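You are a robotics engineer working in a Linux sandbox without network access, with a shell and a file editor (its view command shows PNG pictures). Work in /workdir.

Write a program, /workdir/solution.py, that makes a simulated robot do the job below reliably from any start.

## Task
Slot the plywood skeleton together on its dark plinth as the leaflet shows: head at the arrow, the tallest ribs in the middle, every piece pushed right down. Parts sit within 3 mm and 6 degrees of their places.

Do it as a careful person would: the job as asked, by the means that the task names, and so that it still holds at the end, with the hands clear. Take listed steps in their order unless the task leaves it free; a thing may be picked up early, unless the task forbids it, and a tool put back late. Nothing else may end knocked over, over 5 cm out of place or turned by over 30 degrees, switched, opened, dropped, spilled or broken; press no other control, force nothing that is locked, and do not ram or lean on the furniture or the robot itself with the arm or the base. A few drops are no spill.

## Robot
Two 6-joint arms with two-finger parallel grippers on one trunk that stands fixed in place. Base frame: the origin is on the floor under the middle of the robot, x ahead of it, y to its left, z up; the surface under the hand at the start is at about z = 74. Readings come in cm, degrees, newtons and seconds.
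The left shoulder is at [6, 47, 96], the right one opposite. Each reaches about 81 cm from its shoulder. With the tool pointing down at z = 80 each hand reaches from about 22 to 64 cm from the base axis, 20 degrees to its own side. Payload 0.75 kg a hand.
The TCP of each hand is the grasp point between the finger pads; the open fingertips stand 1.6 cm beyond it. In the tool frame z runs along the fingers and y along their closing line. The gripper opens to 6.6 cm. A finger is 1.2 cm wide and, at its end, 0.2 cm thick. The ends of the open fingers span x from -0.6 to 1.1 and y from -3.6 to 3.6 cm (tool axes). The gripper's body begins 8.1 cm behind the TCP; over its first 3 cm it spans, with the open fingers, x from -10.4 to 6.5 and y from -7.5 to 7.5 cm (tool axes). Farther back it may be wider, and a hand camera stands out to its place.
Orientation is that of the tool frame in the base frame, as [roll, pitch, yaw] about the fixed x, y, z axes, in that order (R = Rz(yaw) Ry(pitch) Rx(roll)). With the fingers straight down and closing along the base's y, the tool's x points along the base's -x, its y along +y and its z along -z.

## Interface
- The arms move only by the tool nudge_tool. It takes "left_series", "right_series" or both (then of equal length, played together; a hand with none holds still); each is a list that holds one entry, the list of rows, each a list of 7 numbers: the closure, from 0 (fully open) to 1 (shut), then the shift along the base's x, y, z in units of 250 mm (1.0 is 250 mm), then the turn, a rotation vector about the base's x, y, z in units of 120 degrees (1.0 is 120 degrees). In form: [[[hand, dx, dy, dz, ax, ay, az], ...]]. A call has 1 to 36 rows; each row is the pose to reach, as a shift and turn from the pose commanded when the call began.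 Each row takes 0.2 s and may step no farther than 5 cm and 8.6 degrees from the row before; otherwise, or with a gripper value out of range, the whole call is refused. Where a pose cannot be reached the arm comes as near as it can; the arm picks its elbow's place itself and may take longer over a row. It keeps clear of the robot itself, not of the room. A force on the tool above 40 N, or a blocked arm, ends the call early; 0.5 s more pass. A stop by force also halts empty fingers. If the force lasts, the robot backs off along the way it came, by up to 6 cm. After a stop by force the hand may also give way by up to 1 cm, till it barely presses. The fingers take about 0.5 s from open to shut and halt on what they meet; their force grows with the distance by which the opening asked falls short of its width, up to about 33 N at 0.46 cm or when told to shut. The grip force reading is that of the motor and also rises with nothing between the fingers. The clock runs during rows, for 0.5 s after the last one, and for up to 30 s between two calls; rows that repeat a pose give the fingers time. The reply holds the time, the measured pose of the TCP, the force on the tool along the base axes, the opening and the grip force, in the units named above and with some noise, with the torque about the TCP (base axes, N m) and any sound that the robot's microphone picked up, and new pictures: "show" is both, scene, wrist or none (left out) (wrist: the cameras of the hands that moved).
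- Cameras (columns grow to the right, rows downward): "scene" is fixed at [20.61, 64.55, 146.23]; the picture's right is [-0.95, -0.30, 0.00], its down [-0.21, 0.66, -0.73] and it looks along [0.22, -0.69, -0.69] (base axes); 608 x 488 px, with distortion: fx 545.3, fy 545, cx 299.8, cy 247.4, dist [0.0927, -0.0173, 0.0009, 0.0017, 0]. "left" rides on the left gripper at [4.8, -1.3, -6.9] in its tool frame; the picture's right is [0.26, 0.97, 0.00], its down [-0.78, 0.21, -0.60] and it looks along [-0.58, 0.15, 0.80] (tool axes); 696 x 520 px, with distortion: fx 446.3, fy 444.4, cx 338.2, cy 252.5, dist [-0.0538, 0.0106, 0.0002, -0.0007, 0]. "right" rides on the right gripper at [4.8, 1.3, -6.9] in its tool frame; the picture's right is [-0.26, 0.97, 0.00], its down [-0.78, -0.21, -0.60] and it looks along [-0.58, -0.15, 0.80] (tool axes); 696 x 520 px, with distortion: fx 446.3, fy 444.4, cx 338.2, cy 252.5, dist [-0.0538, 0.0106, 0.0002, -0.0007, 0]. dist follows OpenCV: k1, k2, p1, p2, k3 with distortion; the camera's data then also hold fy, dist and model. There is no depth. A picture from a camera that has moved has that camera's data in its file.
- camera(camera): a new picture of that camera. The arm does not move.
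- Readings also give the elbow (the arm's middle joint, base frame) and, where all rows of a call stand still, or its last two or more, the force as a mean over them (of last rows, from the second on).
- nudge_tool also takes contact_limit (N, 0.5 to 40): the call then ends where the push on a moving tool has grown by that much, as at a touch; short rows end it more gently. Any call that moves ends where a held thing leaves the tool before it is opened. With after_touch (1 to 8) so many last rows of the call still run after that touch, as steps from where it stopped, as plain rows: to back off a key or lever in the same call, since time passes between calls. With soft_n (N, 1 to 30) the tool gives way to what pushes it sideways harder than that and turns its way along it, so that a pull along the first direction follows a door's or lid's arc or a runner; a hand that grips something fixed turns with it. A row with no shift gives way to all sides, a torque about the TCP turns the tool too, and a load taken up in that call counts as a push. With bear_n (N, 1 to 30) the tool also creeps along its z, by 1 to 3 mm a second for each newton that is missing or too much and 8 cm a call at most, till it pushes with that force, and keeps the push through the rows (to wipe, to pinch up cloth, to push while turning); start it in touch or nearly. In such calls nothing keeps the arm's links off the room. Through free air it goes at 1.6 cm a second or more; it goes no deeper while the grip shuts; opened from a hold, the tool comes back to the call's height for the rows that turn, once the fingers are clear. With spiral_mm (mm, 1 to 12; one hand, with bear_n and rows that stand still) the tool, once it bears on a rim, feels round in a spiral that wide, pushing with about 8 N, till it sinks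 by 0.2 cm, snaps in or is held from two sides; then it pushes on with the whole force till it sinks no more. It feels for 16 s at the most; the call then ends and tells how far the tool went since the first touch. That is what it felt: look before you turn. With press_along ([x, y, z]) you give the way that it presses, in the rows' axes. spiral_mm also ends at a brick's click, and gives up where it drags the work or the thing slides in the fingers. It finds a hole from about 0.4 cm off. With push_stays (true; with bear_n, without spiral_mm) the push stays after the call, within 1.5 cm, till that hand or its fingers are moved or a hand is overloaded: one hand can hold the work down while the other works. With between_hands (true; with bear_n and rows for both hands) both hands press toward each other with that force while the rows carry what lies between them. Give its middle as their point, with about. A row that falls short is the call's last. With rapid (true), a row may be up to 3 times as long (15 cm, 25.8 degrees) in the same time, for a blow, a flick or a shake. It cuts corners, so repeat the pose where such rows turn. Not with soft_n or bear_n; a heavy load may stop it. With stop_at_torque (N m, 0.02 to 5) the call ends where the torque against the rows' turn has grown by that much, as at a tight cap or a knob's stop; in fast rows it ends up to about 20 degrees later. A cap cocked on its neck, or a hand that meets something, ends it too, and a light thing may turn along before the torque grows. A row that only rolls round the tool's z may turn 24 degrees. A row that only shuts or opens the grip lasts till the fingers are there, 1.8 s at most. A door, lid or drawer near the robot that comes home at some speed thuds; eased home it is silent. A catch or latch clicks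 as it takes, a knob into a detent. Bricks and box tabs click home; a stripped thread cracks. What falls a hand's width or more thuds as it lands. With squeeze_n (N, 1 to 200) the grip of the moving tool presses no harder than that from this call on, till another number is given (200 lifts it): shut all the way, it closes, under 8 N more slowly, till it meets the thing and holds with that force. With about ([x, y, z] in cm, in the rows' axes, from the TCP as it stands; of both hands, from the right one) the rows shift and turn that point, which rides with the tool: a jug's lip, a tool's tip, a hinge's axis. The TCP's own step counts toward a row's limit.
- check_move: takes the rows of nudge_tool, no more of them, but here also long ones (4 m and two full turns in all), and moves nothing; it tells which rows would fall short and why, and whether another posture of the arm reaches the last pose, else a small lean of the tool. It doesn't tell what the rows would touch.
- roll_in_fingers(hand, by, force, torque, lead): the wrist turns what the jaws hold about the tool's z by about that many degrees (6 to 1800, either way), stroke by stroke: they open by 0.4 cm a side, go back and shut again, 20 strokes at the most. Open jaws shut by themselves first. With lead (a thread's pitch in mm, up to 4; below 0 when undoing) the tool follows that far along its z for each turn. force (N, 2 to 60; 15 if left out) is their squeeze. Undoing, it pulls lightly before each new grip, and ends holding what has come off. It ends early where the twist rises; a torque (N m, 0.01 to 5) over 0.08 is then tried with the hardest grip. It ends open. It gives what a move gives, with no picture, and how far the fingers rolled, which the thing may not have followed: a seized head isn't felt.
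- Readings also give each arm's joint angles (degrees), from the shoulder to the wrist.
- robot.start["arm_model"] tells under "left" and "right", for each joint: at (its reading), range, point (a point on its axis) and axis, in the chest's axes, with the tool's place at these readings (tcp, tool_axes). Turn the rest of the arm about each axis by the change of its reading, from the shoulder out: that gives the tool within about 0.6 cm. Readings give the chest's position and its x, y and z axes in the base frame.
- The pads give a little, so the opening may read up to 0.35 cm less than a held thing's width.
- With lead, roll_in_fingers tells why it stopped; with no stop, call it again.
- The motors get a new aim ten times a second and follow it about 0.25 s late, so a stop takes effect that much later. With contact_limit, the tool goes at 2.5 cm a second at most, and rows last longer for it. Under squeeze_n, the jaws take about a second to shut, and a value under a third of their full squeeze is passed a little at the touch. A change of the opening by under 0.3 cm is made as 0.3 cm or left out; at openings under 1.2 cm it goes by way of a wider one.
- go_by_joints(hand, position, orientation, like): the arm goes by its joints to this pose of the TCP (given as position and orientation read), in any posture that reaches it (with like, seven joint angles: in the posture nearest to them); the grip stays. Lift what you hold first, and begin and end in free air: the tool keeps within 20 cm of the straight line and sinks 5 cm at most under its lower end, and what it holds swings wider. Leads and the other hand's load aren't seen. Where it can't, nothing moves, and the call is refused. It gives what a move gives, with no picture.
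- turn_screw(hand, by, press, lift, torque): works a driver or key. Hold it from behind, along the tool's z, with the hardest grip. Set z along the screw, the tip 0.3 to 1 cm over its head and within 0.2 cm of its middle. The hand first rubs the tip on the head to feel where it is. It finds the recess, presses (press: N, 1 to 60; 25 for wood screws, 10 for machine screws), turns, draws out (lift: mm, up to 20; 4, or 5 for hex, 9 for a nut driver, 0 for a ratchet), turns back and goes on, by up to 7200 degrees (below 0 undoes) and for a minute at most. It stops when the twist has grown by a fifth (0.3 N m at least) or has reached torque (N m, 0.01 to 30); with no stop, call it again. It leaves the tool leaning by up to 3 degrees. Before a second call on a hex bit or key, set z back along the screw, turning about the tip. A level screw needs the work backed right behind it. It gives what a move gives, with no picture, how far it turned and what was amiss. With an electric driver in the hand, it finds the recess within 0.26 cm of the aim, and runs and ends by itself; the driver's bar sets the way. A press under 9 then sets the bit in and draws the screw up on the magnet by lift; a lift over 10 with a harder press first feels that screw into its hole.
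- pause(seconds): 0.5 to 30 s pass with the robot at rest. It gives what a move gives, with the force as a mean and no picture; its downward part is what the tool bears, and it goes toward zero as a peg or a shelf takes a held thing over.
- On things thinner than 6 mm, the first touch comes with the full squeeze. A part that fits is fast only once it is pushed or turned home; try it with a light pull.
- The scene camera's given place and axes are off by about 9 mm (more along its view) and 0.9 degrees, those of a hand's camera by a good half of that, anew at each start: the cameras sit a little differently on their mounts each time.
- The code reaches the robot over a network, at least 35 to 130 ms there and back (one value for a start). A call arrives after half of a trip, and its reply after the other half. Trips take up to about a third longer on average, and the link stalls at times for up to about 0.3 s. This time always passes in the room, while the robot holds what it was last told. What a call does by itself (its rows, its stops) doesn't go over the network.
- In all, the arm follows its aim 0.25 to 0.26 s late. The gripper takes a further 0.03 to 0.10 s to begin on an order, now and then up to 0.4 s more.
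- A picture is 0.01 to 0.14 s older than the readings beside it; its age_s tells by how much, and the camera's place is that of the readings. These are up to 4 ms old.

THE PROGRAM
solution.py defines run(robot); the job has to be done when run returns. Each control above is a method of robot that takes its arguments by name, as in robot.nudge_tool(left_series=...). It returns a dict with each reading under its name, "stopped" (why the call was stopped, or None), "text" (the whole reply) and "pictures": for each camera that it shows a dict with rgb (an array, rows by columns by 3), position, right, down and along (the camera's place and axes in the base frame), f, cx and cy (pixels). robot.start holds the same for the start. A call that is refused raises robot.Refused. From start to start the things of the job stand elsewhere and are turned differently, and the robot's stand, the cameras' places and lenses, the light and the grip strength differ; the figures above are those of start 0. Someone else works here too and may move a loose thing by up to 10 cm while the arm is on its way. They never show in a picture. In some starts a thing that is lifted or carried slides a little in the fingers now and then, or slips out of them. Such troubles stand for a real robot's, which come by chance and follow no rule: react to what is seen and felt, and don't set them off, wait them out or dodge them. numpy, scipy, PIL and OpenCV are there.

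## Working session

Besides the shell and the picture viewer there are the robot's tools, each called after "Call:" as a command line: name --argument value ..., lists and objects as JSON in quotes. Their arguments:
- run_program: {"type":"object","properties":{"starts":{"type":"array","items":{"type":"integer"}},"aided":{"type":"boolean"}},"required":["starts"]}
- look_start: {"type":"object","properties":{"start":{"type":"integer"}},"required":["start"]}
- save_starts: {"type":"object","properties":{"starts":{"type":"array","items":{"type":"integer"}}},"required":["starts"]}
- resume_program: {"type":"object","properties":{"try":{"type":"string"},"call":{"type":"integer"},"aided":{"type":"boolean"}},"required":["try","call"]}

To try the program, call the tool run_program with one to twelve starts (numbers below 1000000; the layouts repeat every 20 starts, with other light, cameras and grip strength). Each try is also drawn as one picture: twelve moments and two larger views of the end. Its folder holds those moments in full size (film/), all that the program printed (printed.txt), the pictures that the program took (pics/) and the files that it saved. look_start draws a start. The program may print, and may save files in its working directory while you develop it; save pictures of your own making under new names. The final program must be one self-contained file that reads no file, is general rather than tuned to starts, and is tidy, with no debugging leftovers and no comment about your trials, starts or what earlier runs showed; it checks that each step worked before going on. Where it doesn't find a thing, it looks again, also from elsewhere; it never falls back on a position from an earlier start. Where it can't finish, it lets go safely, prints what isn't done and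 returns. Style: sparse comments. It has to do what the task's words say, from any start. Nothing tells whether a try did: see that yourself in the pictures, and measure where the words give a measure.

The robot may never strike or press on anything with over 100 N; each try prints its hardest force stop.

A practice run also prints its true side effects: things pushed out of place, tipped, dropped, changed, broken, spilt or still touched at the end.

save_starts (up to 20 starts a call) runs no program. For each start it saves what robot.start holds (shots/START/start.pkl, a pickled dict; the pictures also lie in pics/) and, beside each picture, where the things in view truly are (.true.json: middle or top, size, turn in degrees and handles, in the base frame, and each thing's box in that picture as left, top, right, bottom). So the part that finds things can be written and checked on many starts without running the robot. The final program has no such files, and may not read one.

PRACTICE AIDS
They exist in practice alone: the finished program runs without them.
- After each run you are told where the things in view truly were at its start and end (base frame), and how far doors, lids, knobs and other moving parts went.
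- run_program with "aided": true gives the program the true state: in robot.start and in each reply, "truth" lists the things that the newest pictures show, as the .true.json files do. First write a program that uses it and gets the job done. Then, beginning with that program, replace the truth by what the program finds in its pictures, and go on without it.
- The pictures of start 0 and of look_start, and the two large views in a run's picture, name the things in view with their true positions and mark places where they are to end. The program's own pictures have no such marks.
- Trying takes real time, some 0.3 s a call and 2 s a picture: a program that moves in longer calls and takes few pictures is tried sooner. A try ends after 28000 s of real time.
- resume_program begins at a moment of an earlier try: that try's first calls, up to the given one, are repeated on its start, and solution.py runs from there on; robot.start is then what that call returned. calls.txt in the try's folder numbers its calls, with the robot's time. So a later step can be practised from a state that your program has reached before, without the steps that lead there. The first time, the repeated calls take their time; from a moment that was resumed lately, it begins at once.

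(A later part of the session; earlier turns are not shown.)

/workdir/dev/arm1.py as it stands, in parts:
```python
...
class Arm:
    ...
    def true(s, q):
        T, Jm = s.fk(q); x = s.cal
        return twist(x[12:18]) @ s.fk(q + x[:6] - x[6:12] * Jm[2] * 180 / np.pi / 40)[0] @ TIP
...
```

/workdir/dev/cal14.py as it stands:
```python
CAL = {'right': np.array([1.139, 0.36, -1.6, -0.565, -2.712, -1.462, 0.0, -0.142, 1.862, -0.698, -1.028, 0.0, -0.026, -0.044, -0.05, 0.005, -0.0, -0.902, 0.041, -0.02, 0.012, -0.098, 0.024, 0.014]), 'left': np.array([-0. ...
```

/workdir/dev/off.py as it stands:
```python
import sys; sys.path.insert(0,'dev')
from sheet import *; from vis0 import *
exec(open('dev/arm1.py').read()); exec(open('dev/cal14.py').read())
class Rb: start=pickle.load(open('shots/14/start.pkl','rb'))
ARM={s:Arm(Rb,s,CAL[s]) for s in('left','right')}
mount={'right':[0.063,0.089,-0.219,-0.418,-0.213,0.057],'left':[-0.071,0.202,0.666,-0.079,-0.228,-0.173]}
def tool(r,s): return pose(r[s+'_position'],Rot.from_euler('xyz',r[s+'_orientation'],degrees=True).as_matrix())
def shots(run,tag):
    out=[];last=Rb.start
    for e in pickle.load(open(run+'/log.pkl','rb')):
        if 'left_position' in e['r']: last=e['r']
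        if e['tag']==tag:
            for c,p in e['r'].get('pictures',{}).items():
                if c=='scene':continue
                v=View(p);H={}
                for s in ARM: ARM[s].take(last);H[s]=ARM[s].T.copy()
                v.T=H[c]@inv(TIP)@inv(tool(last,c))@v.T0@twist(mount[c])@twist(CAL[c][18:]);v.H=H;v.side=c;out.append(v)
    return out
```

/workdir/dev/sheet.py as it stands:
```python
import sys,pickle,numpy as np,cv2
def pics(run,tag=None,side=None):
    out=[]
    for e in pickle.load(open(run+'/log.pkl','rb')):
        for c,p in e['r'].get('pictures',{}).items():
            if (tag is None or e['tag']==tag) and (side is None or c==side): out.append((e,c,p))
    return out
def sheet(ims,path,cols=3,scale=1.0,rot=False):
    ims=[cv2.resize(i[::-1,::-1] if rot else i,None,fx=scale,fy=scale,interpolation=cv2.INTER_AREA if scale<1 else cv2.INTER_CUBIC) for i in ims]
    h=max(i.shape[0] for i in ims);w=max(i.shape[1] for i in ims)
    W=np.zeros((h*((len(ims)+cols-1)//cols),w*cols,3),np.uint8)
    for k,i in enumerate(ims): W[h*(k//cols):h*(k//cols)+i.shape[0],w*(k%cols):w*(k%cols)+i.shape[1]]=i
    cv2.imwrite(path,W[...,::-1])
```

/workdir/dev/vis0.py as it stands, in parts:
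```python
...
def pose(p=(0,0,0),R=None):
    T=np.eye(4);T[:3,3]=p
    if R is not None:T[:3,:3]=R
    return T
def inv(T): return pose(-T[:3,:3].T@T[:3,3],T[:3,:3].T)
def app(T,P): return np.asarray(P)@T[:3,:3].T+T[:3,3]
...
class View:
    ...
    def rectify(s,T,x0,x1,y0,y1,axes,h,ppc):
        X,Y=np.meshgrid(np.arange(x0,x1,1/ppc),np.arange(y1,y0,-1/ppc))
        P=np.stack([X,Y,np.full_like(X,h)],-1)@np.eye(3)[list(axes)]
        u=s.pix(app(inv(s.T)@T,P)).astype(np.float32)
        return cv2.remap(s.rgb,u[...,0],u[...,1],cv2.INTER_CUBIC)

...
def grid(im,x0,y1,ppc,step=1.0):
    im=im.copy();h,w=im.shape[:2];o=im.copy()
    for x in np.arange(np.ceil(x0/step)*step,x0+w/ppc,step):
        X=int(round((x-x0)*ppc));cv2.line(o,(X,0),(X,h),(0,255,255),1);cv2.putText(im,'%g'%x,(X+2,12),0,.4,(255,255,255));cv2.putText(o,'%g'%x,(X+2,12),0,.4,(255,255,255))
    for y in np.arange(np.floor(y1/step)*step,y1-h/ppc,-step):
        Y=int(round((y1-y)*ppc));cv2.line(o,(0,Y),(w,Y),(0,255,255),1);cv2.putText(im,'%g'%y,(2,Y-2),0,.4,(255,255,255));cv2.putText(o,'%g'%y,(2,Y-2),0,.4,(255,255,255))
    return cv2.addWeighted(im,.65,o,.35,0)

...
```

View /workdir/tmp/a.png

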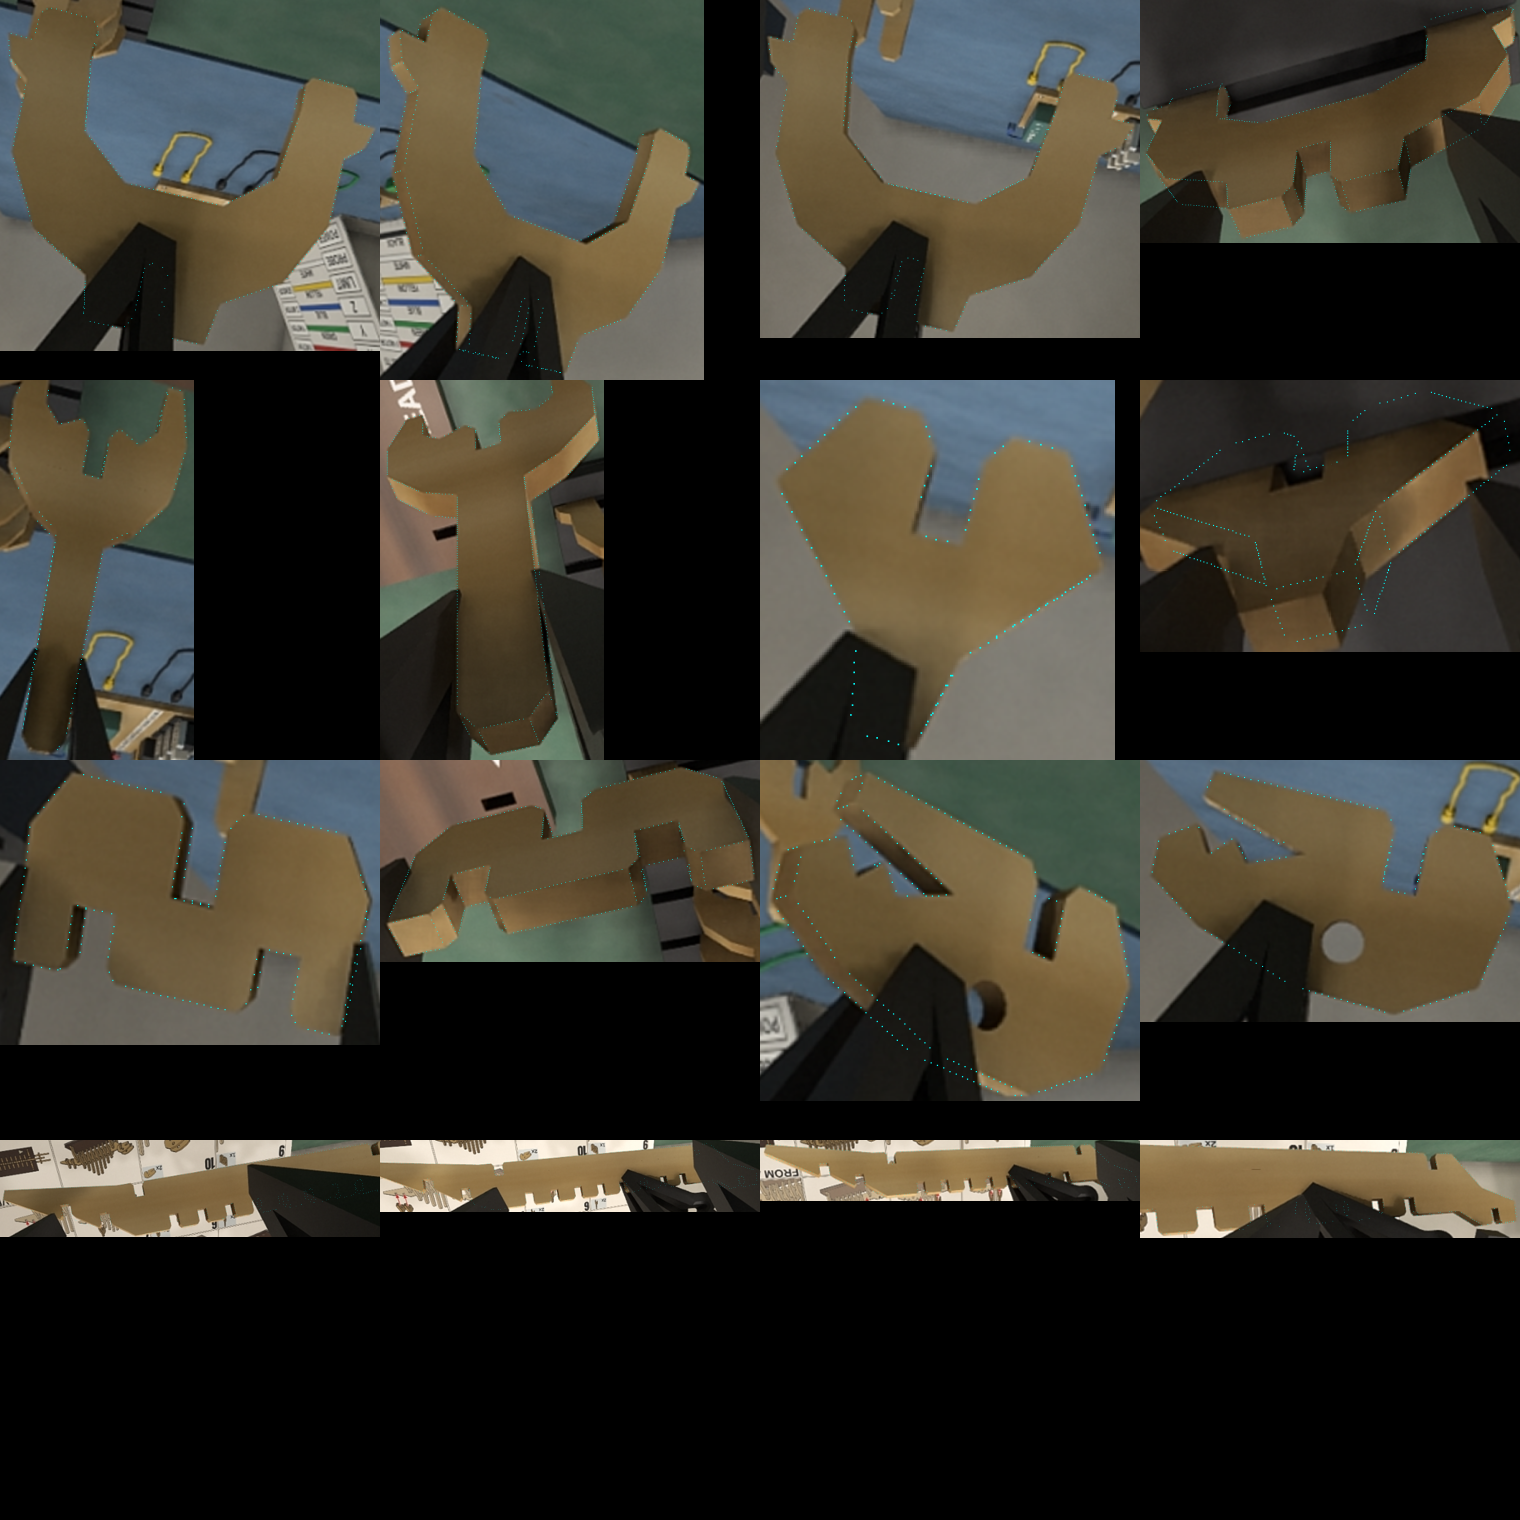

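```bash
cd /workdir
cat > tmp/reach.py <<'E'
import json,glob,numpy as np
def d(side,tip,head,t):
    h=np.radians(head);t=np.radians(t);z=np.array([np.cos(h)*np.sin(t),np.sin(h)*np.sin(t),-np.cos(t)])
    return np.linalg.norm(tip-21.5*z-[6,47*side,96])
def need(side,tip,head):
    for t in range(0,66,5):
        if d(side,tip,head,t)<59:return t
    return 99
for n in range(20):
    th={}
    for f in glob.glob(f'shots/{n}/pics/*.true.json'):
        for t in json.load(open(f))['things']: th.setdefault(t['name'],{})[tuple(t['centre'])]=t
    p=list(th['dark plinth'].values())[0];c=np.array(p['centre']);a=np.radians(p['yaw']);ex=np.array([np.cos(a),np.sin(a),0]);yaw=p['yaw']
    at=lambda x,z:np.r_[(c+x*ex)[:2],74+z]
    E=[need(1,at(-x,z),yaw) for x,z in((1,13),(3,12),(5,11),(7,10.3))]+[need(-1,at(x,z),yaw+180) for x,z in((1,13),(3,12),(5,11),(7,10.3))]
    F=lambda x,z:'%d/%d'%(need(1,at(x,z),yaw+90),need(-1,at(x,z),yaw+90))
    b=list(th['backbone'].values())[0];L=sorted(th['pair of legs'],key=lambda c:-c[1])
    print(n,c[:2],yaw,'E',E,'legs',F(-9,5.5),F(9,5.5),'tail',F(11.6,8),'skull',need(1,at(-13.4,10),yaw),'bbplace',need(1,at(0,7),yaw),need(-1,at(0,7),yaw+180),'bb',b['centre'][:2],int(b['yaw']),[l[:2] for l in L])
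E
python tmp/reach.py
```

```text
0 [47.2 -5.7] -96.0 E [35, 30, 25, 20, 0, 0, 0, 0] legs 10/40 99/0 tail 99/0 skull 0 bbplace 35 0 bb [59.1, -8.3] -88 [(32.9, 1.0), (33.2, -9.5)]
1 [42.8 -9. ] -87.0 E [30, 25, 15, 10, 0, 0, 0, 0] legs 5/5 99/0 tail 99/0 skull 0 bbplace 30 0 bb [53.8, -4.4] -95 [(27.5, -5.7), (28.4, -13.0)]
2 [51.9 -4.1] -89.0 E [40, 35, 30, 25, 20, 15, 10, 5] legs 15/55 99/0 tail 99/0 skull 5 bbplace 40 20 bb [63.2, -8.5] -83 [(36.8, -6.5), (37.6, -12.2)]
3 [41.6  5.8] -86.0 E [0, 0, 0, 0, 20, 15, 10, 5] legs 0/99 20/0 tail 35/0 skull 0 bbplace 0 20 bb [58.0, 7.8] -99 [(28.4, 14.2), (26.5, -3.1)]
4 [48.8 11.8] -94.0 E [0, 0, 0, 0, 50, 45, 40, 30] legs 0/99 10/35 tail 20/25 skull 0 bbplace 0 55 bb [58.8, 7.8] -90 [(34.0, 19.0), (33.5, 2.7)]
5 [43.5 -4.3] -87.0 E [20, 15, 5, 0, 0, 0, 0, 0] legs 0/25 99/0 tail 99/0 skull 0 bbplace 20 0 bb [55.5, -0.1] -88 [(44.1, 11.9), (28.4, -6.4)]
6 [48.3 -4.2] -85.0 E [30, 25, 15, 10, 10, 5, 0, 0] legs 5/35 99/0 tail 99/0 skull 0 bbplace 30 10 bb [59.2, -3.1] -84 [(33.5, 0.4), (33.2, -9.5)]
7 [42.2  5.4] -97.0 E [0, 0, 0, 0, 20, 10, 5, 0] legs 0/99 15/0 tail 25/0 skull 0 bbplace 0 20 bb [55.4, 12.6] -104 [(28.3, 11.6), (27.4, -3.0)]
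8 [43.3  5.8] -97.0 E [0, 0, 0, 0, 20, 15, 10, 5] legs 0/99 15/0 tail 25/0 skull 0 bbplace 0 20 bb [56.4, 4.8] -87 [(26.5, 12.1), (27.0, 3.8)]
9 [ 47.5 -13.7] -99.0 E [99, 99, 60, 50, 0, 0, 0, 0] legs 35/10 99/0 tail 99/0 skull 30 bbplace 99 0 bb [58.8, -12.2] -90 [(33.4, -2.1), (32.0, -9.8)]
10 [48.8 -6.3] -95.0 E [45, 35, 30, 25, 5, 0, 0, 0] legs 15/40 99/0 tail 99/0 skull 10 bbplace 45 5 bb [60.0, -12.3] -93 [(32.4, -8.4), (34.9, -20.5)]
11 [ 48.1 -12. ] -82.0 E [45, 40, 35, 30, 0, 0, 0, 0] legs 40/5 99/0 tail 99/0 skull 10 bbplace 50 0 bb [59.8, -4.4] -82 [(32.9, -5.4), (34.7, -12.2)]
12 [42.1  0.5] -83.0 E [5, 0, 0, 0, 5, 0, 0, 0] legs 0/40 99/0 tail 99/0 skull 0 bbplace 5 5 bb [55.0, 3.6] -85 [(28.2, 0.8), (27.1, -8.2)]
13 [48.2  7.3] -98.0 E [0, 0, 0, 0, 35, 30, 25, 15] legs 0/99 20/15 tail 30/5 skull 0 bbplace 0 35 bb [59.3, 7.6] -92 [(32.0, 6.2), (32.3, 0.5)]
14 [47.9 -4.1] -90.0 E [30, 25, 20, 10, 10, 0, 0, 0] legs 5/45 99/0 tail 99/0 skull 0 bbplace 30 5 bb [58.6, 5.4] -96 [(34.2, 5.7), (34.4, -10.5)]
15 [47.5 -8. ] -93.0 E [40, 35, 30, 25, 0, 0, 0, 0] legs 15/25 99/0 tail 99/0 skull 5 bbplace 45 0 bb [60.0, -10.7] -96 [(34.9, -5.4), (33.5, -11.8)]
16 [42.6 -4.6] -100.0 E [20, 15, 10, 5, 0, 0, 0, 0] legs 0/45 99/0 tail 99/0 skull 0 bbplace 20 0 bb [54.4, 0.1] -97 [(27.9, 6.4), (28.2, -4.8)]
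17 [43.9  1.1] -94.0 E [5, 0, 0, 0, 10, 5, 0, 0] legs 0/99 40/0 tail 99/0 skull 0 bbplace 5 10 bb [55.8, 6.8] -91 [(30.7, 7.1), (28.1, -0.7)]
18 [47.5  2. ] -98.0 E [15, 10, 5, 0, 20, 15, 10, 5] legs 0/99 40/0 tail 55/0 skull 0 bbplace 15 20 bb [59.3, 3.3] -93 [(32.2, 8.5), (32.2, 0.4)]
19 [42.2 -6.1] -82.0 E [20, 15, 10, 0, 0, 0, 0, 0] legs 0/10 99/0 tail 99/0 skull 0 bbplace 20 0 bb [56.1, -8.4] -102 [(28.8, -5.3), (27.0, -19.9)]
```

```bash
cd /workdir; cat > tmp/col.py <<'E'
import sys; sys.path.insert(0,'dev')
from sheet import *
ims=[];H=[]
for n in range(20):
    st=pickle.load(open(f'shots/{n}/start.pkl','rb'))
    for c in ('left','right'):
        im=st['pictures'][c]['rgb']
        if c==('left','right')[n%2]: ims.append(cv2.resize(im[::-1,::-1],None,fx=.3,fy=.3,interpolation=cv2.INTER_AREA))
        L=np.log(cv2.GaussianBlur(im.astype(np.float32),(0,0),1)+1);m=L.max(2)>np.log(45)
        a=(L[...,0]-L[...,1])[m];b=(L[...,1]-L[...,2])[m]
        h=np.histogram2d(-b,a,bins=78,range=[[-1,.56],[-.78,.78]])[0]
        if c==('left','right')[n%2]:
            h=cv2.resize(np.clip(np.log1p(h)*30,0,255).astype(np.uint8),(156,156),interpolation=cv2.INTER_NEAREST);h=np.dstack([h]*3);h[100,:,0]=120;h[:,78,0]=120;h[50,:,2]=160;h[:,108,2]=160
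            ims[-1]=np.hstack([ims[-1],h])
sheet(ims,'tmp/a.png',4)
E
python tmp/col.py
```

```text
(no output)
```

View /workdir/tmp/a.png

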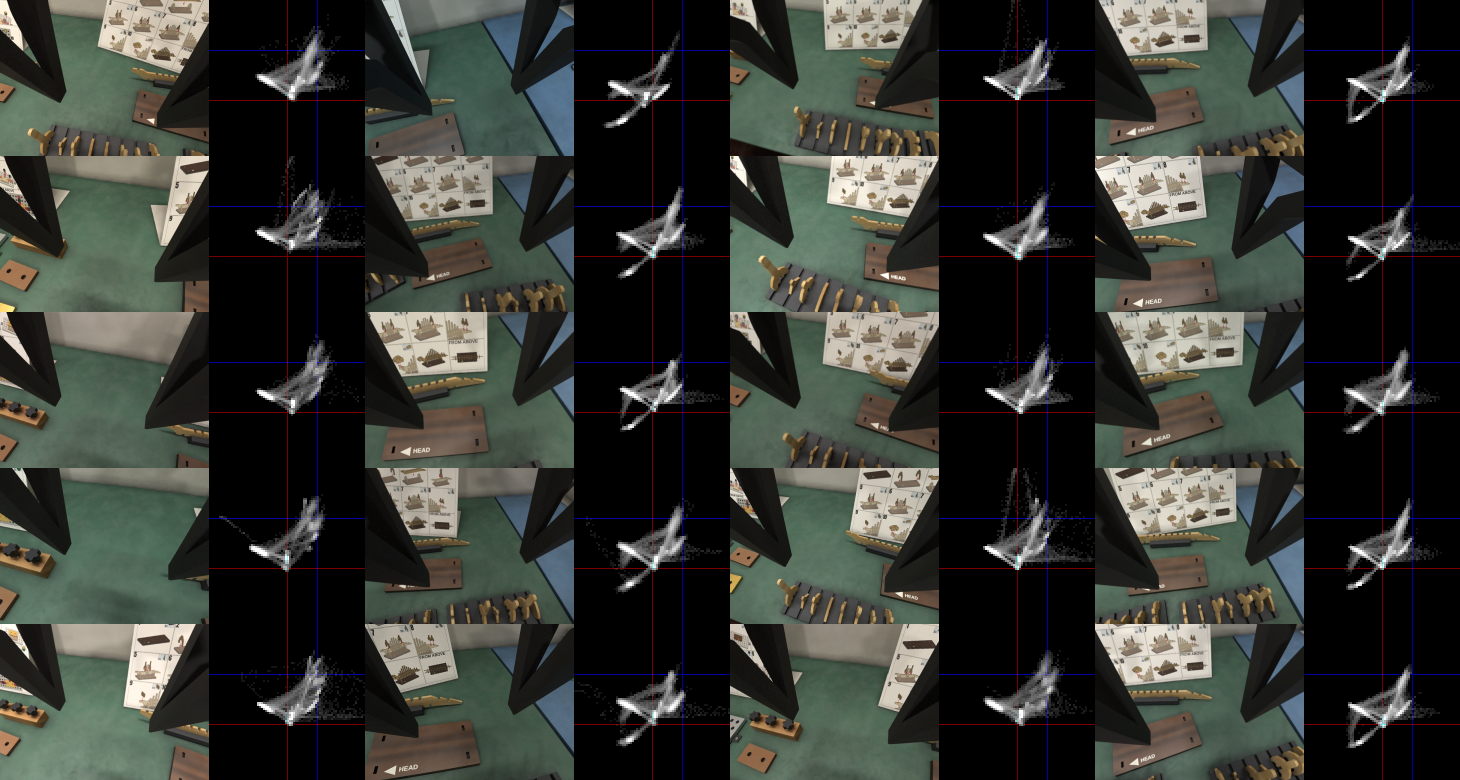

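```bash
cd /workdir; cat > tmp/lag.py <<'E'
import sys; sys.path.insert(0,'dev')
from off import *
L=[e for e in pickle.load(open('runs/007_start14/log.pkl','rb')) if 'qc' in e and e['side']=='right']
for a,b in list(zip(L,L[1:]))[:58]:
    print('%-6s'%b['tag'][:6],' | '.join('%6.2f %6.2f %5.2f'%(b['qc'][j]-a['qc'][j],b['q'][j]-a['q'][j],b['qc'][j]-b['q'][j]) for j in range(5)))
E
python tmp/lag.py; python - <<'E'
import json,glob
S={}
for f in glob.glob('/workdir/shots/*/pics/*.true.json'):
    n=int(f.split('/')[3])
    for t in json.load(open(f))['things']:
        S.setdefault(t['name'],{})[n]=t
for k,v in S.items(): print(k,len(v),list(v.values())[0]['size'])
for k in S:
    if 'leaf' in k or 'stand' in k or 'instr' in k:
        for n in sorted(S[k]): print(n,S[k][n]['centre'],S[k][n]['yaw'],S[k][n]['tilt'],S['backbone'][n]['centre'])
E
```

```text
over     3.98   3.52  0.45 |  -1.94  -2.64  0.76 |  24.20  24.29 -0.20 | -13.26 -12.68 -0.53 | -27.11 -26.78 -0.20
over     0.37   0.50  0.32 |  -0.08  -0.09  0.78 |  -0.76   0.26 -1.23 |  -0.40  -0.64 -0.29 |  -0.13  -0.51  0.18
near    -0.13   0.16  0.02 |  10.19   9.45  1.53 |   8.02   7.84 -1.05 |  -2.67  -3.14  0.19 | -16.11 -16.46  0.54
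near    -0.45  -0.37 -0.06 |  -2.41  -0.12 -0.76 |   0.17   0.16 -1.04 |   0.68   0.33  0.53 |   0.56   0.15  0.95
near     0.23  -0.01  0.19 |  -0.70  -0.66 -0.81 |   0.01   0.09 -1.11 |   0.15   0.44  0.24 |   0.21   0.70  0.45
near     0.09   0.09  0.18 |  -0.04  -0.24 -0.61 |  -0.40  -0.01 -1.50 |  -0.49  -0.21 -0.05 |  -0.69  -0.59  0.35
at      -0.00   0.24 -0.06 |   5.10   3.08  1.42 |   1.50   0.58 -0.58 |  -1.31  -1.57  0.20 |  -4.12  -4.09  0.32
at      -0.39  -0.40 -0.06 |   0.44   0.25  1.60 |   0.52   0.85 -0.91 |   0.45   0.53  0.12 |  -0.03  -0.14  0.43
at       0.31   0.18  0.07 |   0.18   0.30  1.48 |  -0.73   0.10 -1.74 |  -0.48  -0.51  0.16 |   0.31  -0.13  0.86
at      -0.03  -0.01  0.05 |  -1.70   0.05 -0.26 |  -0.43  -0.78 -1.39 |   0.44   0.41  0.19 |   0.44   0.86  0.44
jaws     0.00   0.11 -0.06 |   0.00   0.00 -0.27 |   0.00  -0.19 -1.20 |   0.00  -0.35  0.53 |   0.00   0.15  0.29
lift    -0.13  -0.05 -0.14 |  -3.49  -3.27 -0.48 |  -0.62   0.05 -1.87 |   1.60   1.93  0.20 |   3.44   2.64  1.09
lift    -0.08  -0.04 -0.19 |  -8.82  -8.54 -0.77 |  -9.31  -9.90 -1.27 |   2.37   2.39  0.18 |  17.30  18.19  0.21
show    -1.28  -1.52  0.05 |  18.80  16.90  1.14 | -30.06 -29.61 -1.72 |   1.15   1.16  0.17 |  11.64  10.99  0.85
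over   -13.08 -13.05  0.02 |   0.50   0.05  1.59 |  16.10  16.16 -1.79 |   0.90   1.18 -0.11 | -18.19 -18.48  1.14
near    -0.03  -0.03  0.01 |   3.86   3.86  1.59 |   2.05   1.96 -1.70 |  -1.29  -1.03 -0.38 |  -5.26  -5.21  1.10
spiral  -0.88  -0.87  0.00 |  -1.63  -0.03  0.00 |   5.09   3.40  0.00 |  -0.53  -0.91  0.00 |  -6.37  -5.28  0.00
jaws     0.00  -0.16  0.16 |   0.00   1.16 -1.16 |   0.00   0.17 -0.17 |   0.00   0.27 -0.27 |   0.00   0.27 -0.27
         0.00  -0.06  0.22 | -11.07  -9.42 -2.82 |  -8.65  -6.53 -2.30 |   2.32   1.79  0.26 |  16.97  16.18  0.53
jaws     0.00  -0.01  0.23 |   0.00  -0.04 -2.78 |   0.00  -0.37 -1.92 |   0.00   0.09  0.18 |   0.00   0.21  0.32
over     2.69   3.28 -0.36 | -19.20 -20.37 -1.61 |  24.15  24.50 -2.27 |  15.01  13.12  2.07 |   2.84   1.04  2.12
over    -0.83  -0.46 -0.73 |   2.63   0.54  0.48 |  -1.15  -0.01 -3.41 |   1.80   2.18  1.69 |   1.80   1.44  2.48
over    -0.22  -0.26 -0.68 |   0.67   1.02  0.13 |  -0.74  -1.12 -3.03 |  -0.57  -0.32  1.44 |   0.36   0.79  2.05
near     0.05  -0.27 -0.37 |   4.20   4.44 -0.11 |   6.70   5.48 -1.81 |   0.53   0.30  1.67 | -10.97 -10.54  1.62
near     0.47   0.32 -0.22 |  -1.66   0.08 -1.86 |   0.82   0.99 -1.98 |   0.03   0.19  1.51 |  -0.23  -0.50  1.90
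at      -0.00   0.25 -0.47 |   4.04   2.55 -0.37 |   1.96   1.61 -1.63 |   0.11  -0.27  1.88 |  -4.72  -4.61  1.78
at      -0.40  -0.27 -0.61 |   0.08   0.01 -0.31 |   0.35   0.61 -1.89 |   0.57   0.72  1.73 |  -0.12  -0.43  2.09
jaws     0.00  -0.17 -0.44 |   0.00  -0.01 -0.30 |   0.00   0.18 -2.07 |   0.00   0.02  1.71 |   0.00  -0.31  2.40
lift     0.19   0.11 -0.36 |  -4.28  -2.76 -1.82 |  -2.97  -1.81 -3.23 |  -0.82  -0.57  1.46 |   5.81   5.75  2.46
lift     0.07   0.29 -0.58 |  -4.66  -5.04 -1.44 |  -6.68  -6.32 -3.58 |  -0.45  -0.47  1.48 |  10.20  10.40  2.26
       -12.72 -12.73 -0.57 |  11.12   9.58  0.10 | -13.51 -13.75 -3.35 |   0.78   0.56  1.70 |   4.47   4.24  2.50
drop     0.16  -0.35 -0.07 |   6.65   6.76 -0.00 |   8.65   7.49 -2.18 |   0.57   0.48  1.79 | -14.32 -14.11  2.29
drop     0.65   0.65 -0.06 |  -1.70   0.03 -1.73 |   0.76   0.29 -1.71 |   0.09   0.19  1.69 |  -0.01  -0.07  2.34
drop    -0.29   0.00 -0.35 |  -0.13  -0.14 -1.72 |   0.47   1.23 -2.47 |  -0.30  -0.04  1.43 |   0.06  -0.45  2.85
drop    -0.14  -0.18 -0.31 |   0.01  -0.04 -1.67 |  -1.16  -0.04 -3.59 |  -0.06  -0.01  1.39 |   0.71   0.67  2.89
drop     0.04   0.01 -0.28 |   0.05  -0.02 -1.61 |  -0.72  -0.92 -3.40 |  -0.04  -0.28  1.62 |  -0.36   0.02  2.51
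jaws     0.00  -0.02 -0.26 |   0.00  -0.02 -1.59 |   0.00  -0.07 -3.33 |   0.00   0.09  1.53 |   0.00   0.04  2.47
         0.05   0.10 -0.31 |  -7.84  -8.00 -1.43 | -11.74 -10.99 -4.08 |  -0.51  -0.68  1.70 |  19.48  18.99  2.97
jaws     0.00  -0.00 -0.31 |   0.00  -0.17 -1.25 |   0.00   0.01 -4.09 |   0.00   0.03  1.67 |   0.00   0.02  2.94
over    -1.01  -1.01 -0.31 | -19.16 -18.98 -1.43 |  32.12  30.17 -2.15 |   0.73   0.80  1.60 | -12.54 -11.66  2.07
over    -0.00  -0.06 -0.26 |  -0.18  -0.25 -1.36 |   1.54   1.32 -1.93 |  -0.47  -0.22  1.35 |  -0.70  -0.65  2.02
near     0.05  -0.08 -0.13 |   8.42   6.67  0.39 |   7.54   7.82 -2.20 |   0.96   0.70  1.61 | -14.31 -14.62  2.33
at       0.13   0.03 -0.02 |   4.36   4.73  0.02 |   1.70   1.12 -1.62 |   0.57   0.44  1.74 |  -5.34  -4.89  1.88
at       0.11   0.04  0.05 |  -1.54   0.15 -1.68 |   0.58   0.74 -1.79 |   0.13   0.22  1.65 |  -0.44  -0.72  2.16
at       0.07   0.27 -0.15 |  -1.68  -1.36 -2.00 |  -0.57   0.07 -2.43 |  -0.29  -0.36  1.72 |   0.48  -0.08  2.72
at      -0.35  -0.11 -0.39 |   2.01   0.13 -0.11 |  -0.24  -0.06 -2.61 |   0.47   0.44  1.76 |   0.36   0.10  2.98
at      -0.09  -0.19 -0.29 |   0.72   0.85 -0.24 |  -0.18  -0.01 -2.78 |  -0.36   0.05  1.35 |   0.26   0.22  3.02
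at       0.25  -0.04 -0.01 |  -1.29   0.10 -1.63 |  -0.17  -0.16 -2.79 |  -0.21  -0.13  1.27 |   0.04   0.11  2.95
jaws     0.00   0.07 -0.07 |   0.00  -0.09 -1.54 |   0.00  -0.27 -2.52 |   0.00  -0.28  1.55 |   0.00   0.22  2.73
lift     0.07   0.42 -0.42 |  -4.02  -3.48 -2.07 |  -1.72  -1.59 -2.66 |  -0.32  -0.52  1.74 |   5.36   5.50  2.59
lift    -0.50  -0.40 -0.52 |  -7.61  -9.12 -0.56 |  -7.45  -6.23 -3.88 |  -0.61  -0.42  1.56 |  14.12  13.98  2.73
        -6.31  -6.49 -0.35 |  24.18  22.64  0.98 | -30.68 -30.27 -4.29 |  -0.18   0.06  1.32 |   8.53   8.13  3.13
drop     0.17  -0.07 -0.11 |   8.26   9.06  0.18 |   8.86   6.32 -1.75 |   0.64   0.21  1.75 | -16.32 -15.17  1.98
drop     0.24  -0.01  0.14 |  -2.41  -1.02 -1.22 |   2.14   1.81 -1.43 |   0.24   0.08  1.91 |  -0.95  -1.24  2.27
drop     0.25  -0.01  0.41 |   1.81  -0.22  0.81 |   0.33   0.42 -1.52 |   0.15   0.23  1.84 |   0.49  -0.26  3.02
drop     0.27   0.07  0.60 |   2.02   1.33  1.50 |  -0.49  -0.23 -1.78 |  -0.27   0.06  1.51 |   0.75   0.38  3.38
drop     0.20   0.49  0.31 |  -2.48   0.20 -1.18 |   0.54   0.22 -1.47 |  -0.13  -0.02  1.40 |   0.17   0.99  2.56
drop    -0.44  -0.09 -0.04 |  -2.66  -1.97 -1.87 |  -0.49   0.67 -2.63 |  -0.11   0.04  1.26 |  -1.02  -1.01  2.55
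dark plinth 20 [22.4, 10.8, 1.4]
pair of legs 20 [0.6, 9.4, 7.1]
backbone 20 [33.2, 0.6, 5.5]
shortest rib 20 [0.6, 5.6, 7.0]
short rib 20 [0.6, 5.6, 8.8]
tall rib 20 [0.6, 5.6, 10.6]
tallest rib 20 [0.6, 5.6, 12.4]
tail bone 20 [0.6, 4.2, 4.1]
neck crosspiece 20 [0.6, 5.0, 2.8]
skull half 20 [6.5, 0.6, 3.6]
```

```bash
cd /workdir; cat dev/e3.py | head -45; cat dev/fric0.py; cut -c1-160 runs/005_start9/printed.txt | head -50; sed -n 1,12p runs/007_start14/calls.txt | cut -c1-200
```

```text
class JArm(Arm):
    def __init__(s, robot, side):
        super().__init__(robot, side)
        s.K = Kin(robot.start, side); s.qc = s.K.q0.copy(); s.q = s.qc.copy()
    def rows(s, Q, tag='', **kw):
        p0, R0 = s.K.fk(s.qc)[:2]; rows = []
        for q in Q:
            p, R = s.K.fk(q)[:2]
            rows.append([float(x) for x in [s.grip, *((p - p0) / 25), *(logr(R @ R0.T) / 120)]])
        r = s.robot.nudge_tool(**{s.side + '_series': [rows]}, **kw); s.take(r); s.qc = Q[-1].copy()
        s.q = s.K.ik(s.p, s.R, np.array(r[s.side + '_joint angles'])[J])[0]
        LOG.append(dict(tag=tag, side=s.side, qc=s.qc.copy(), q=s.q.copy(), r=r))
        if r['stopped']: print(tag, r['stopped'])
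        return r
    def jmove(s, q, tag='', hold=0, **kw):
        n = int(np.ceil(np.abs(q - s.qc).max() / 3.0)) or 1
        while n > 30:
            s.rows([s.qc + (q - s.qc) * (i + 1) / n for i in range(30)], tag); n -= 30
        return s.rows([s.qc + (q - s.qc) * min(1, (i + 1) / n) for i in range(n + hold)], tag, **kw)
def run(robot):
    L, R = JArm(robot, 'left'), JArm(robot, 'right')
    try:
        for A, sg in ((L, 1), (R, -1)):
            A.jmove(A.K.ik(np.array([30, 38 * sg, 105]), DOWN, A.qc)[0], 'park')
        for A, sg in ((R, -1), (L, 1)):
            home = A.qc.copy()
            for p, a in (([47, 8 * sg, 94], 22), ([33, 22 * sg, 96], 15)):
                q0 = A.K.ik(np.array(p), rz(-90 * sg) @ ry(-a) @ DOWN, A.qc)[0]
                A.jmove(q0, 'go')
                S = np.array([1, 1, -1, 1, 1, 1]) * .5
                for k in [1, 2, 3, 4, 5, 6, 5, 4, 3, 2, 1, 0, -1, -2, -3, -4, -5, -6, -5, -4, -3, -2, -1, 0]:
                    A.rows([q0 + k * S], 'tri')
                A.rows([q0] * 15, 'wait')
                for amp in (3, 2):
                    A.rows([q0 + S * 2 * amp * (1 - i / 10) * (-1) ** i for i in range(11) for _ in range(2)], 'dither')
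                    A.jmove(q0 + S * 6, 'out'); A.jmove(q0, 'back')
                A.jmove(home, 'home'); A.jmove(q0, 'go')
                A.grip = 1.0; A.rows([q0], 'grip'); A.grip = 0.0; A.rows([q0], 'grip')
            A.jmove(home, 'home')
    finally:
        save()
import sys; sys.path.insert(0,'dev')
from sheet import *; from vis0 import *; from kin import *
np.set_printoptions(precision=2,suppress=True,linewidth=170,formatter={'float':lambda x:'%6.2f'%x})
def tool(r,s): return pose(r[s+'_position'],Rot.from_euler('xyz',r[s+'_orientation'],degrees=True).as_matrix())
st=pickle.load(open('shots/14/start.pkl','rb'));log=pickle.load(open('runs/004_start14/log.pkl','rb'))
s='right';K=Kin(st,s);C=tool(st,s);q=K.q0.copy();n=0
for e in log:
    if e['side']!=s:continue
    C=pose(C[:3,3]+e['d'],rv(e['w'])@C[:3,:3]);T=tool(e['r'],s);q0=q
    q=K.ik(T[:3,3],T[:3,:3],np.array(e['r'][s+'_joint angles'])[J])[0];qc=K.ik(C[:3,3],C[:3,:3],q)[0]
    Jm=K.fk(q)[2];tau=-Jm.T@np.r_[np.array(e['r'][s+'_contact_force'])/100,e['r'][s+'_moment']]
    n+=1
    if e['tag']!='small' or n%3==0: print(e['tag'][:4].ljust(4),'dq',q-q0,'lag',qc-q,'tau',tau)
Traceback (most recent call last):
  File "solution.py", line 104, in run
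    A.rows([q0 + S * 2 * amp * (1 - i / 10) * (-1) ** i for i in range(11) for _ in range(2)], 'dither')
    ~~~~~~^^^^^^^^^^^^^^^^^^^^^^^^^^^^^^^^^^^^^^^^^^^^^^^^^^^^^^^^^^^^^^^^^^^^^^^^^^^^^^^^^^^^^^^^^^^^^^
  File "solution.py", line 79, in rows
    r = s.robot.nudge_tool(**{s.side + '_series': [rows]}, **kw); s.take(r); s.qc = Q[-1].copy()
Refused: row 3 steps farther than a row can; nothing moved
1 4.7 s nudge_tool
2 6.5 s nudge_tool
3 7.9 s nudge_tool
4 8.7 s nudge_tool
5 10.3 s nudge_tool
6 11.1 s nudge_tool
7 12.2 s nudge_tool
8 13.0 s nudge_tool
9 14.0 s nudge_tool
10 15.0 s nudge_tool
11 15.8 s nudge_tool
12 16.6 s nudge_tool
```

```bash
cd /workdir; python - <<'E'
import pickle,numpy as np
np.set_printoptions(precision=2,suppress=True,linewidth=170,formatter={'float':lambda x:'%6.2f'%x})
for run in('005_start14','005_start9'):
    L=pickle.load(open(f'runs/{run}/log.pkl','rb'));q0=L[2]['qc'];print(run,q0)
    for e in L[2:]: print(e['tag'],(e['qc']-q0)[0].round(2),e['qc']-e['q'])
E
```

```text
005_start14 [ 37.57  34.97  63.90  18.58  68.39 -57.45]
go 0.0 [  0.57   0.05   0.19  -0.88  -2.33   0.30]
tri 0.5 [  0.56  -0.13   0.39  -0.83  -1.90   0.38]
tri 1.0 [  0.55   0.11   0.11  -0.72  -1.47   0.28]
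tri 1.5 [  0.67  -0.08   0.42  -0.84  -1.96   0.59]
tri 2.0 [  0.55   0.02   0.39  -0.73  -1.62   0.45]
tri 2.5 [  0.52  -0.25   0.70  -0.85  -1.86   0.17]
tri 3.0 [  0.41  -0.24   0.72  -0.59  -1.96   0.24]
tri 2.5 [  0.30  -0.81   1.37  -1.05  -2.41   0.17]
tri 2.0 [  0.38  -1.23   1.16  -1.26  -2.25   0.13]
tri 1.5 [  0.44  -1.79   1.51  -1.31  -2.40   0.34]
tri 1.0 [  0.48  -2.32   0.90  -1.41  -1.85   0.38]
tri 0.5 [  0.40  -2.56   1.10  -1.28  -1.87   0.44]
tri 0.0 [  0.32  -2.68   1.27  -1.31  -2.02   0.61]
tri -0.5 [  0.33  -2.57   1.22  -1.18  -2.05   0.25]
tri -1.0 [  0.44  -2.71   1.53  -1.27  -2.38   0.40]
tri -1.5 [  0.34  -2.97   2.03  -1.26  -2.77   0.39]
tri -2.0 [  0.39  -2.84   2.09  -1.39  -2.90   0.13]
tri -2.5 [  0.46  -2.56   1.77  -1.54  -2.79   0.43]
tri -3.0 [  0.56  -2.83   2.07  -1.67  -2.88   0.72]
tri -2.5 [  0.68  -2.30   1.49  -1.21  -2.20   0.98]
tri -2.0 [  0.66  -1.73   0.95  -1.10  -1.99   0.85]
tri -1.5 [  0.59  -1.27   0.54  -1.06  -1.71   0.87]
tri -1.0 [  0.51  -0.77   0.77  -0.75  -1.96   0.41]
tri -0.5 [  0.52  -0.30   0.89  -0.66  -2.15   0.23]
tri 0.0 [  0.45  -0.35   0.97  -0.78  -2.04   0.23]
wait 0.0 [  0.49  -0.45   1.03  -1.03  -1.99   0.36]
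005_start9 [ 37.56  35.00  63.92  18.59  68.36 -57.46]
go 0.0 [  0.57  -0.17   0.20  -0.63  -1.69  -0.00]
tri 0.5 [  0.74  -0.46   0.54  -1.18  -1.50   0.74]
tri 1.0 [  0.64  -0.36   0.35  -0.81  -1.19   0.57]
tri 1.5 [  0.55  -0.16   0.01  -0.83  -0.99   0.38]
tri 2.0 [  0.56  -0.32   0.49  -0.90  -1.43   0.60]
tri 2.5 [  0.57  -0.43   0.53  -1.02  -1.39   0.51]
tri 3.0 [  0.47  -0.15   0.14  -0.60  -1.06   0.23]
tri 2.5 [  0.21  -0.71   0.82  -1.10  -1.58   0.00]
tri 2.0 [  0.33  -1.14   0.99  -1.40  -1.69   0.39]
tri 1.5 [  0.10  -1.62   1.21  -0.99  -1.75  -0.03]
tri 1.0 [  0.27  -2.13   1.51  -1.24  -1.97   0.17]
tri 0.5 [  0.33  -2.62   1.58  -1.34  -1.89   0.47]
tri 0.0 [  0.35  -2.76   1.64  -1.30  -2.12   0.17]
tri -0.5 [  0.31  -2.73   1.60  -1.34  -1.99   0.42]
tri -1.0 [  0.17  -2.57   1.34  -1.04  -1.57   0.18]
tri -1.5 [  0.24  -2.89   1.83  -1.26  -2.04   0.34]
tri -2.0 [  0.18  -2.64   1.22  -1.18  -1.42   0.33]
tri -2.5 [  0.24  -2.93   1.61  -1.33  -2.04   0.38]
tri -3.0 [  0.29  -2.85   1.83  -1.33  -2.23   0.60]
tri -2.5 [  0.65  -2.29   1.16  -1.04  -1.53   0.98]
tri -2.0 [  0.72  -1.83   0.83  -0.97  -1.51   1.10]
tri -1.5 [  0.64  -1.35   0.71  -0.84  -1.65   0.72]
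tri -1.0 [  0.60  -0.81   0.51  -0.68  -1.31   0.56]
tri -0.5 [  0.77  -0.36   0.27  -1.02  -1.18   0.71]
tri 0.0 [  0.50  -0.25   0.22  -0.64  -1.12   0.70]
wait 0.0 [  0.48  -0.34   0.45  -0.86  -1.22   0.72]
```

```bash
cd /workdir; cat > tmp/v5.py <<'E'
import sys; sys.path.insert(0,'dev')
from off import *
F=pose(R=np.diag([1.,-1,-1]));ims=[]
def g(im): return np.clip((im/255.)**.55*255,0,255).astype(np.uint8)
for run,tag,k,ax in(('runs/007_start14','legs_in',1,(0,2,1)),('runs/006_start14','tallest_far',0,(1,2,0)),('runs/006_start14','neck_far',0,(1,2,0))):
    v=shots(run,tag)[k];print(app(inv(v.H['right']),v.T[:3,3]))
    ims.append(grid(g(v.rectify(v.H['right']@F,-13,10,-2,24,ax,0,23)),-13,24,23,2))
sheet(ims,'tmp/a.png',3)
E
python tmp/v5.py
```

```text
[  3.21  22.65 -11.73]
[-22.86   1.29  -2.9 ]
[-23.11   0.85  -4.2 ]
```

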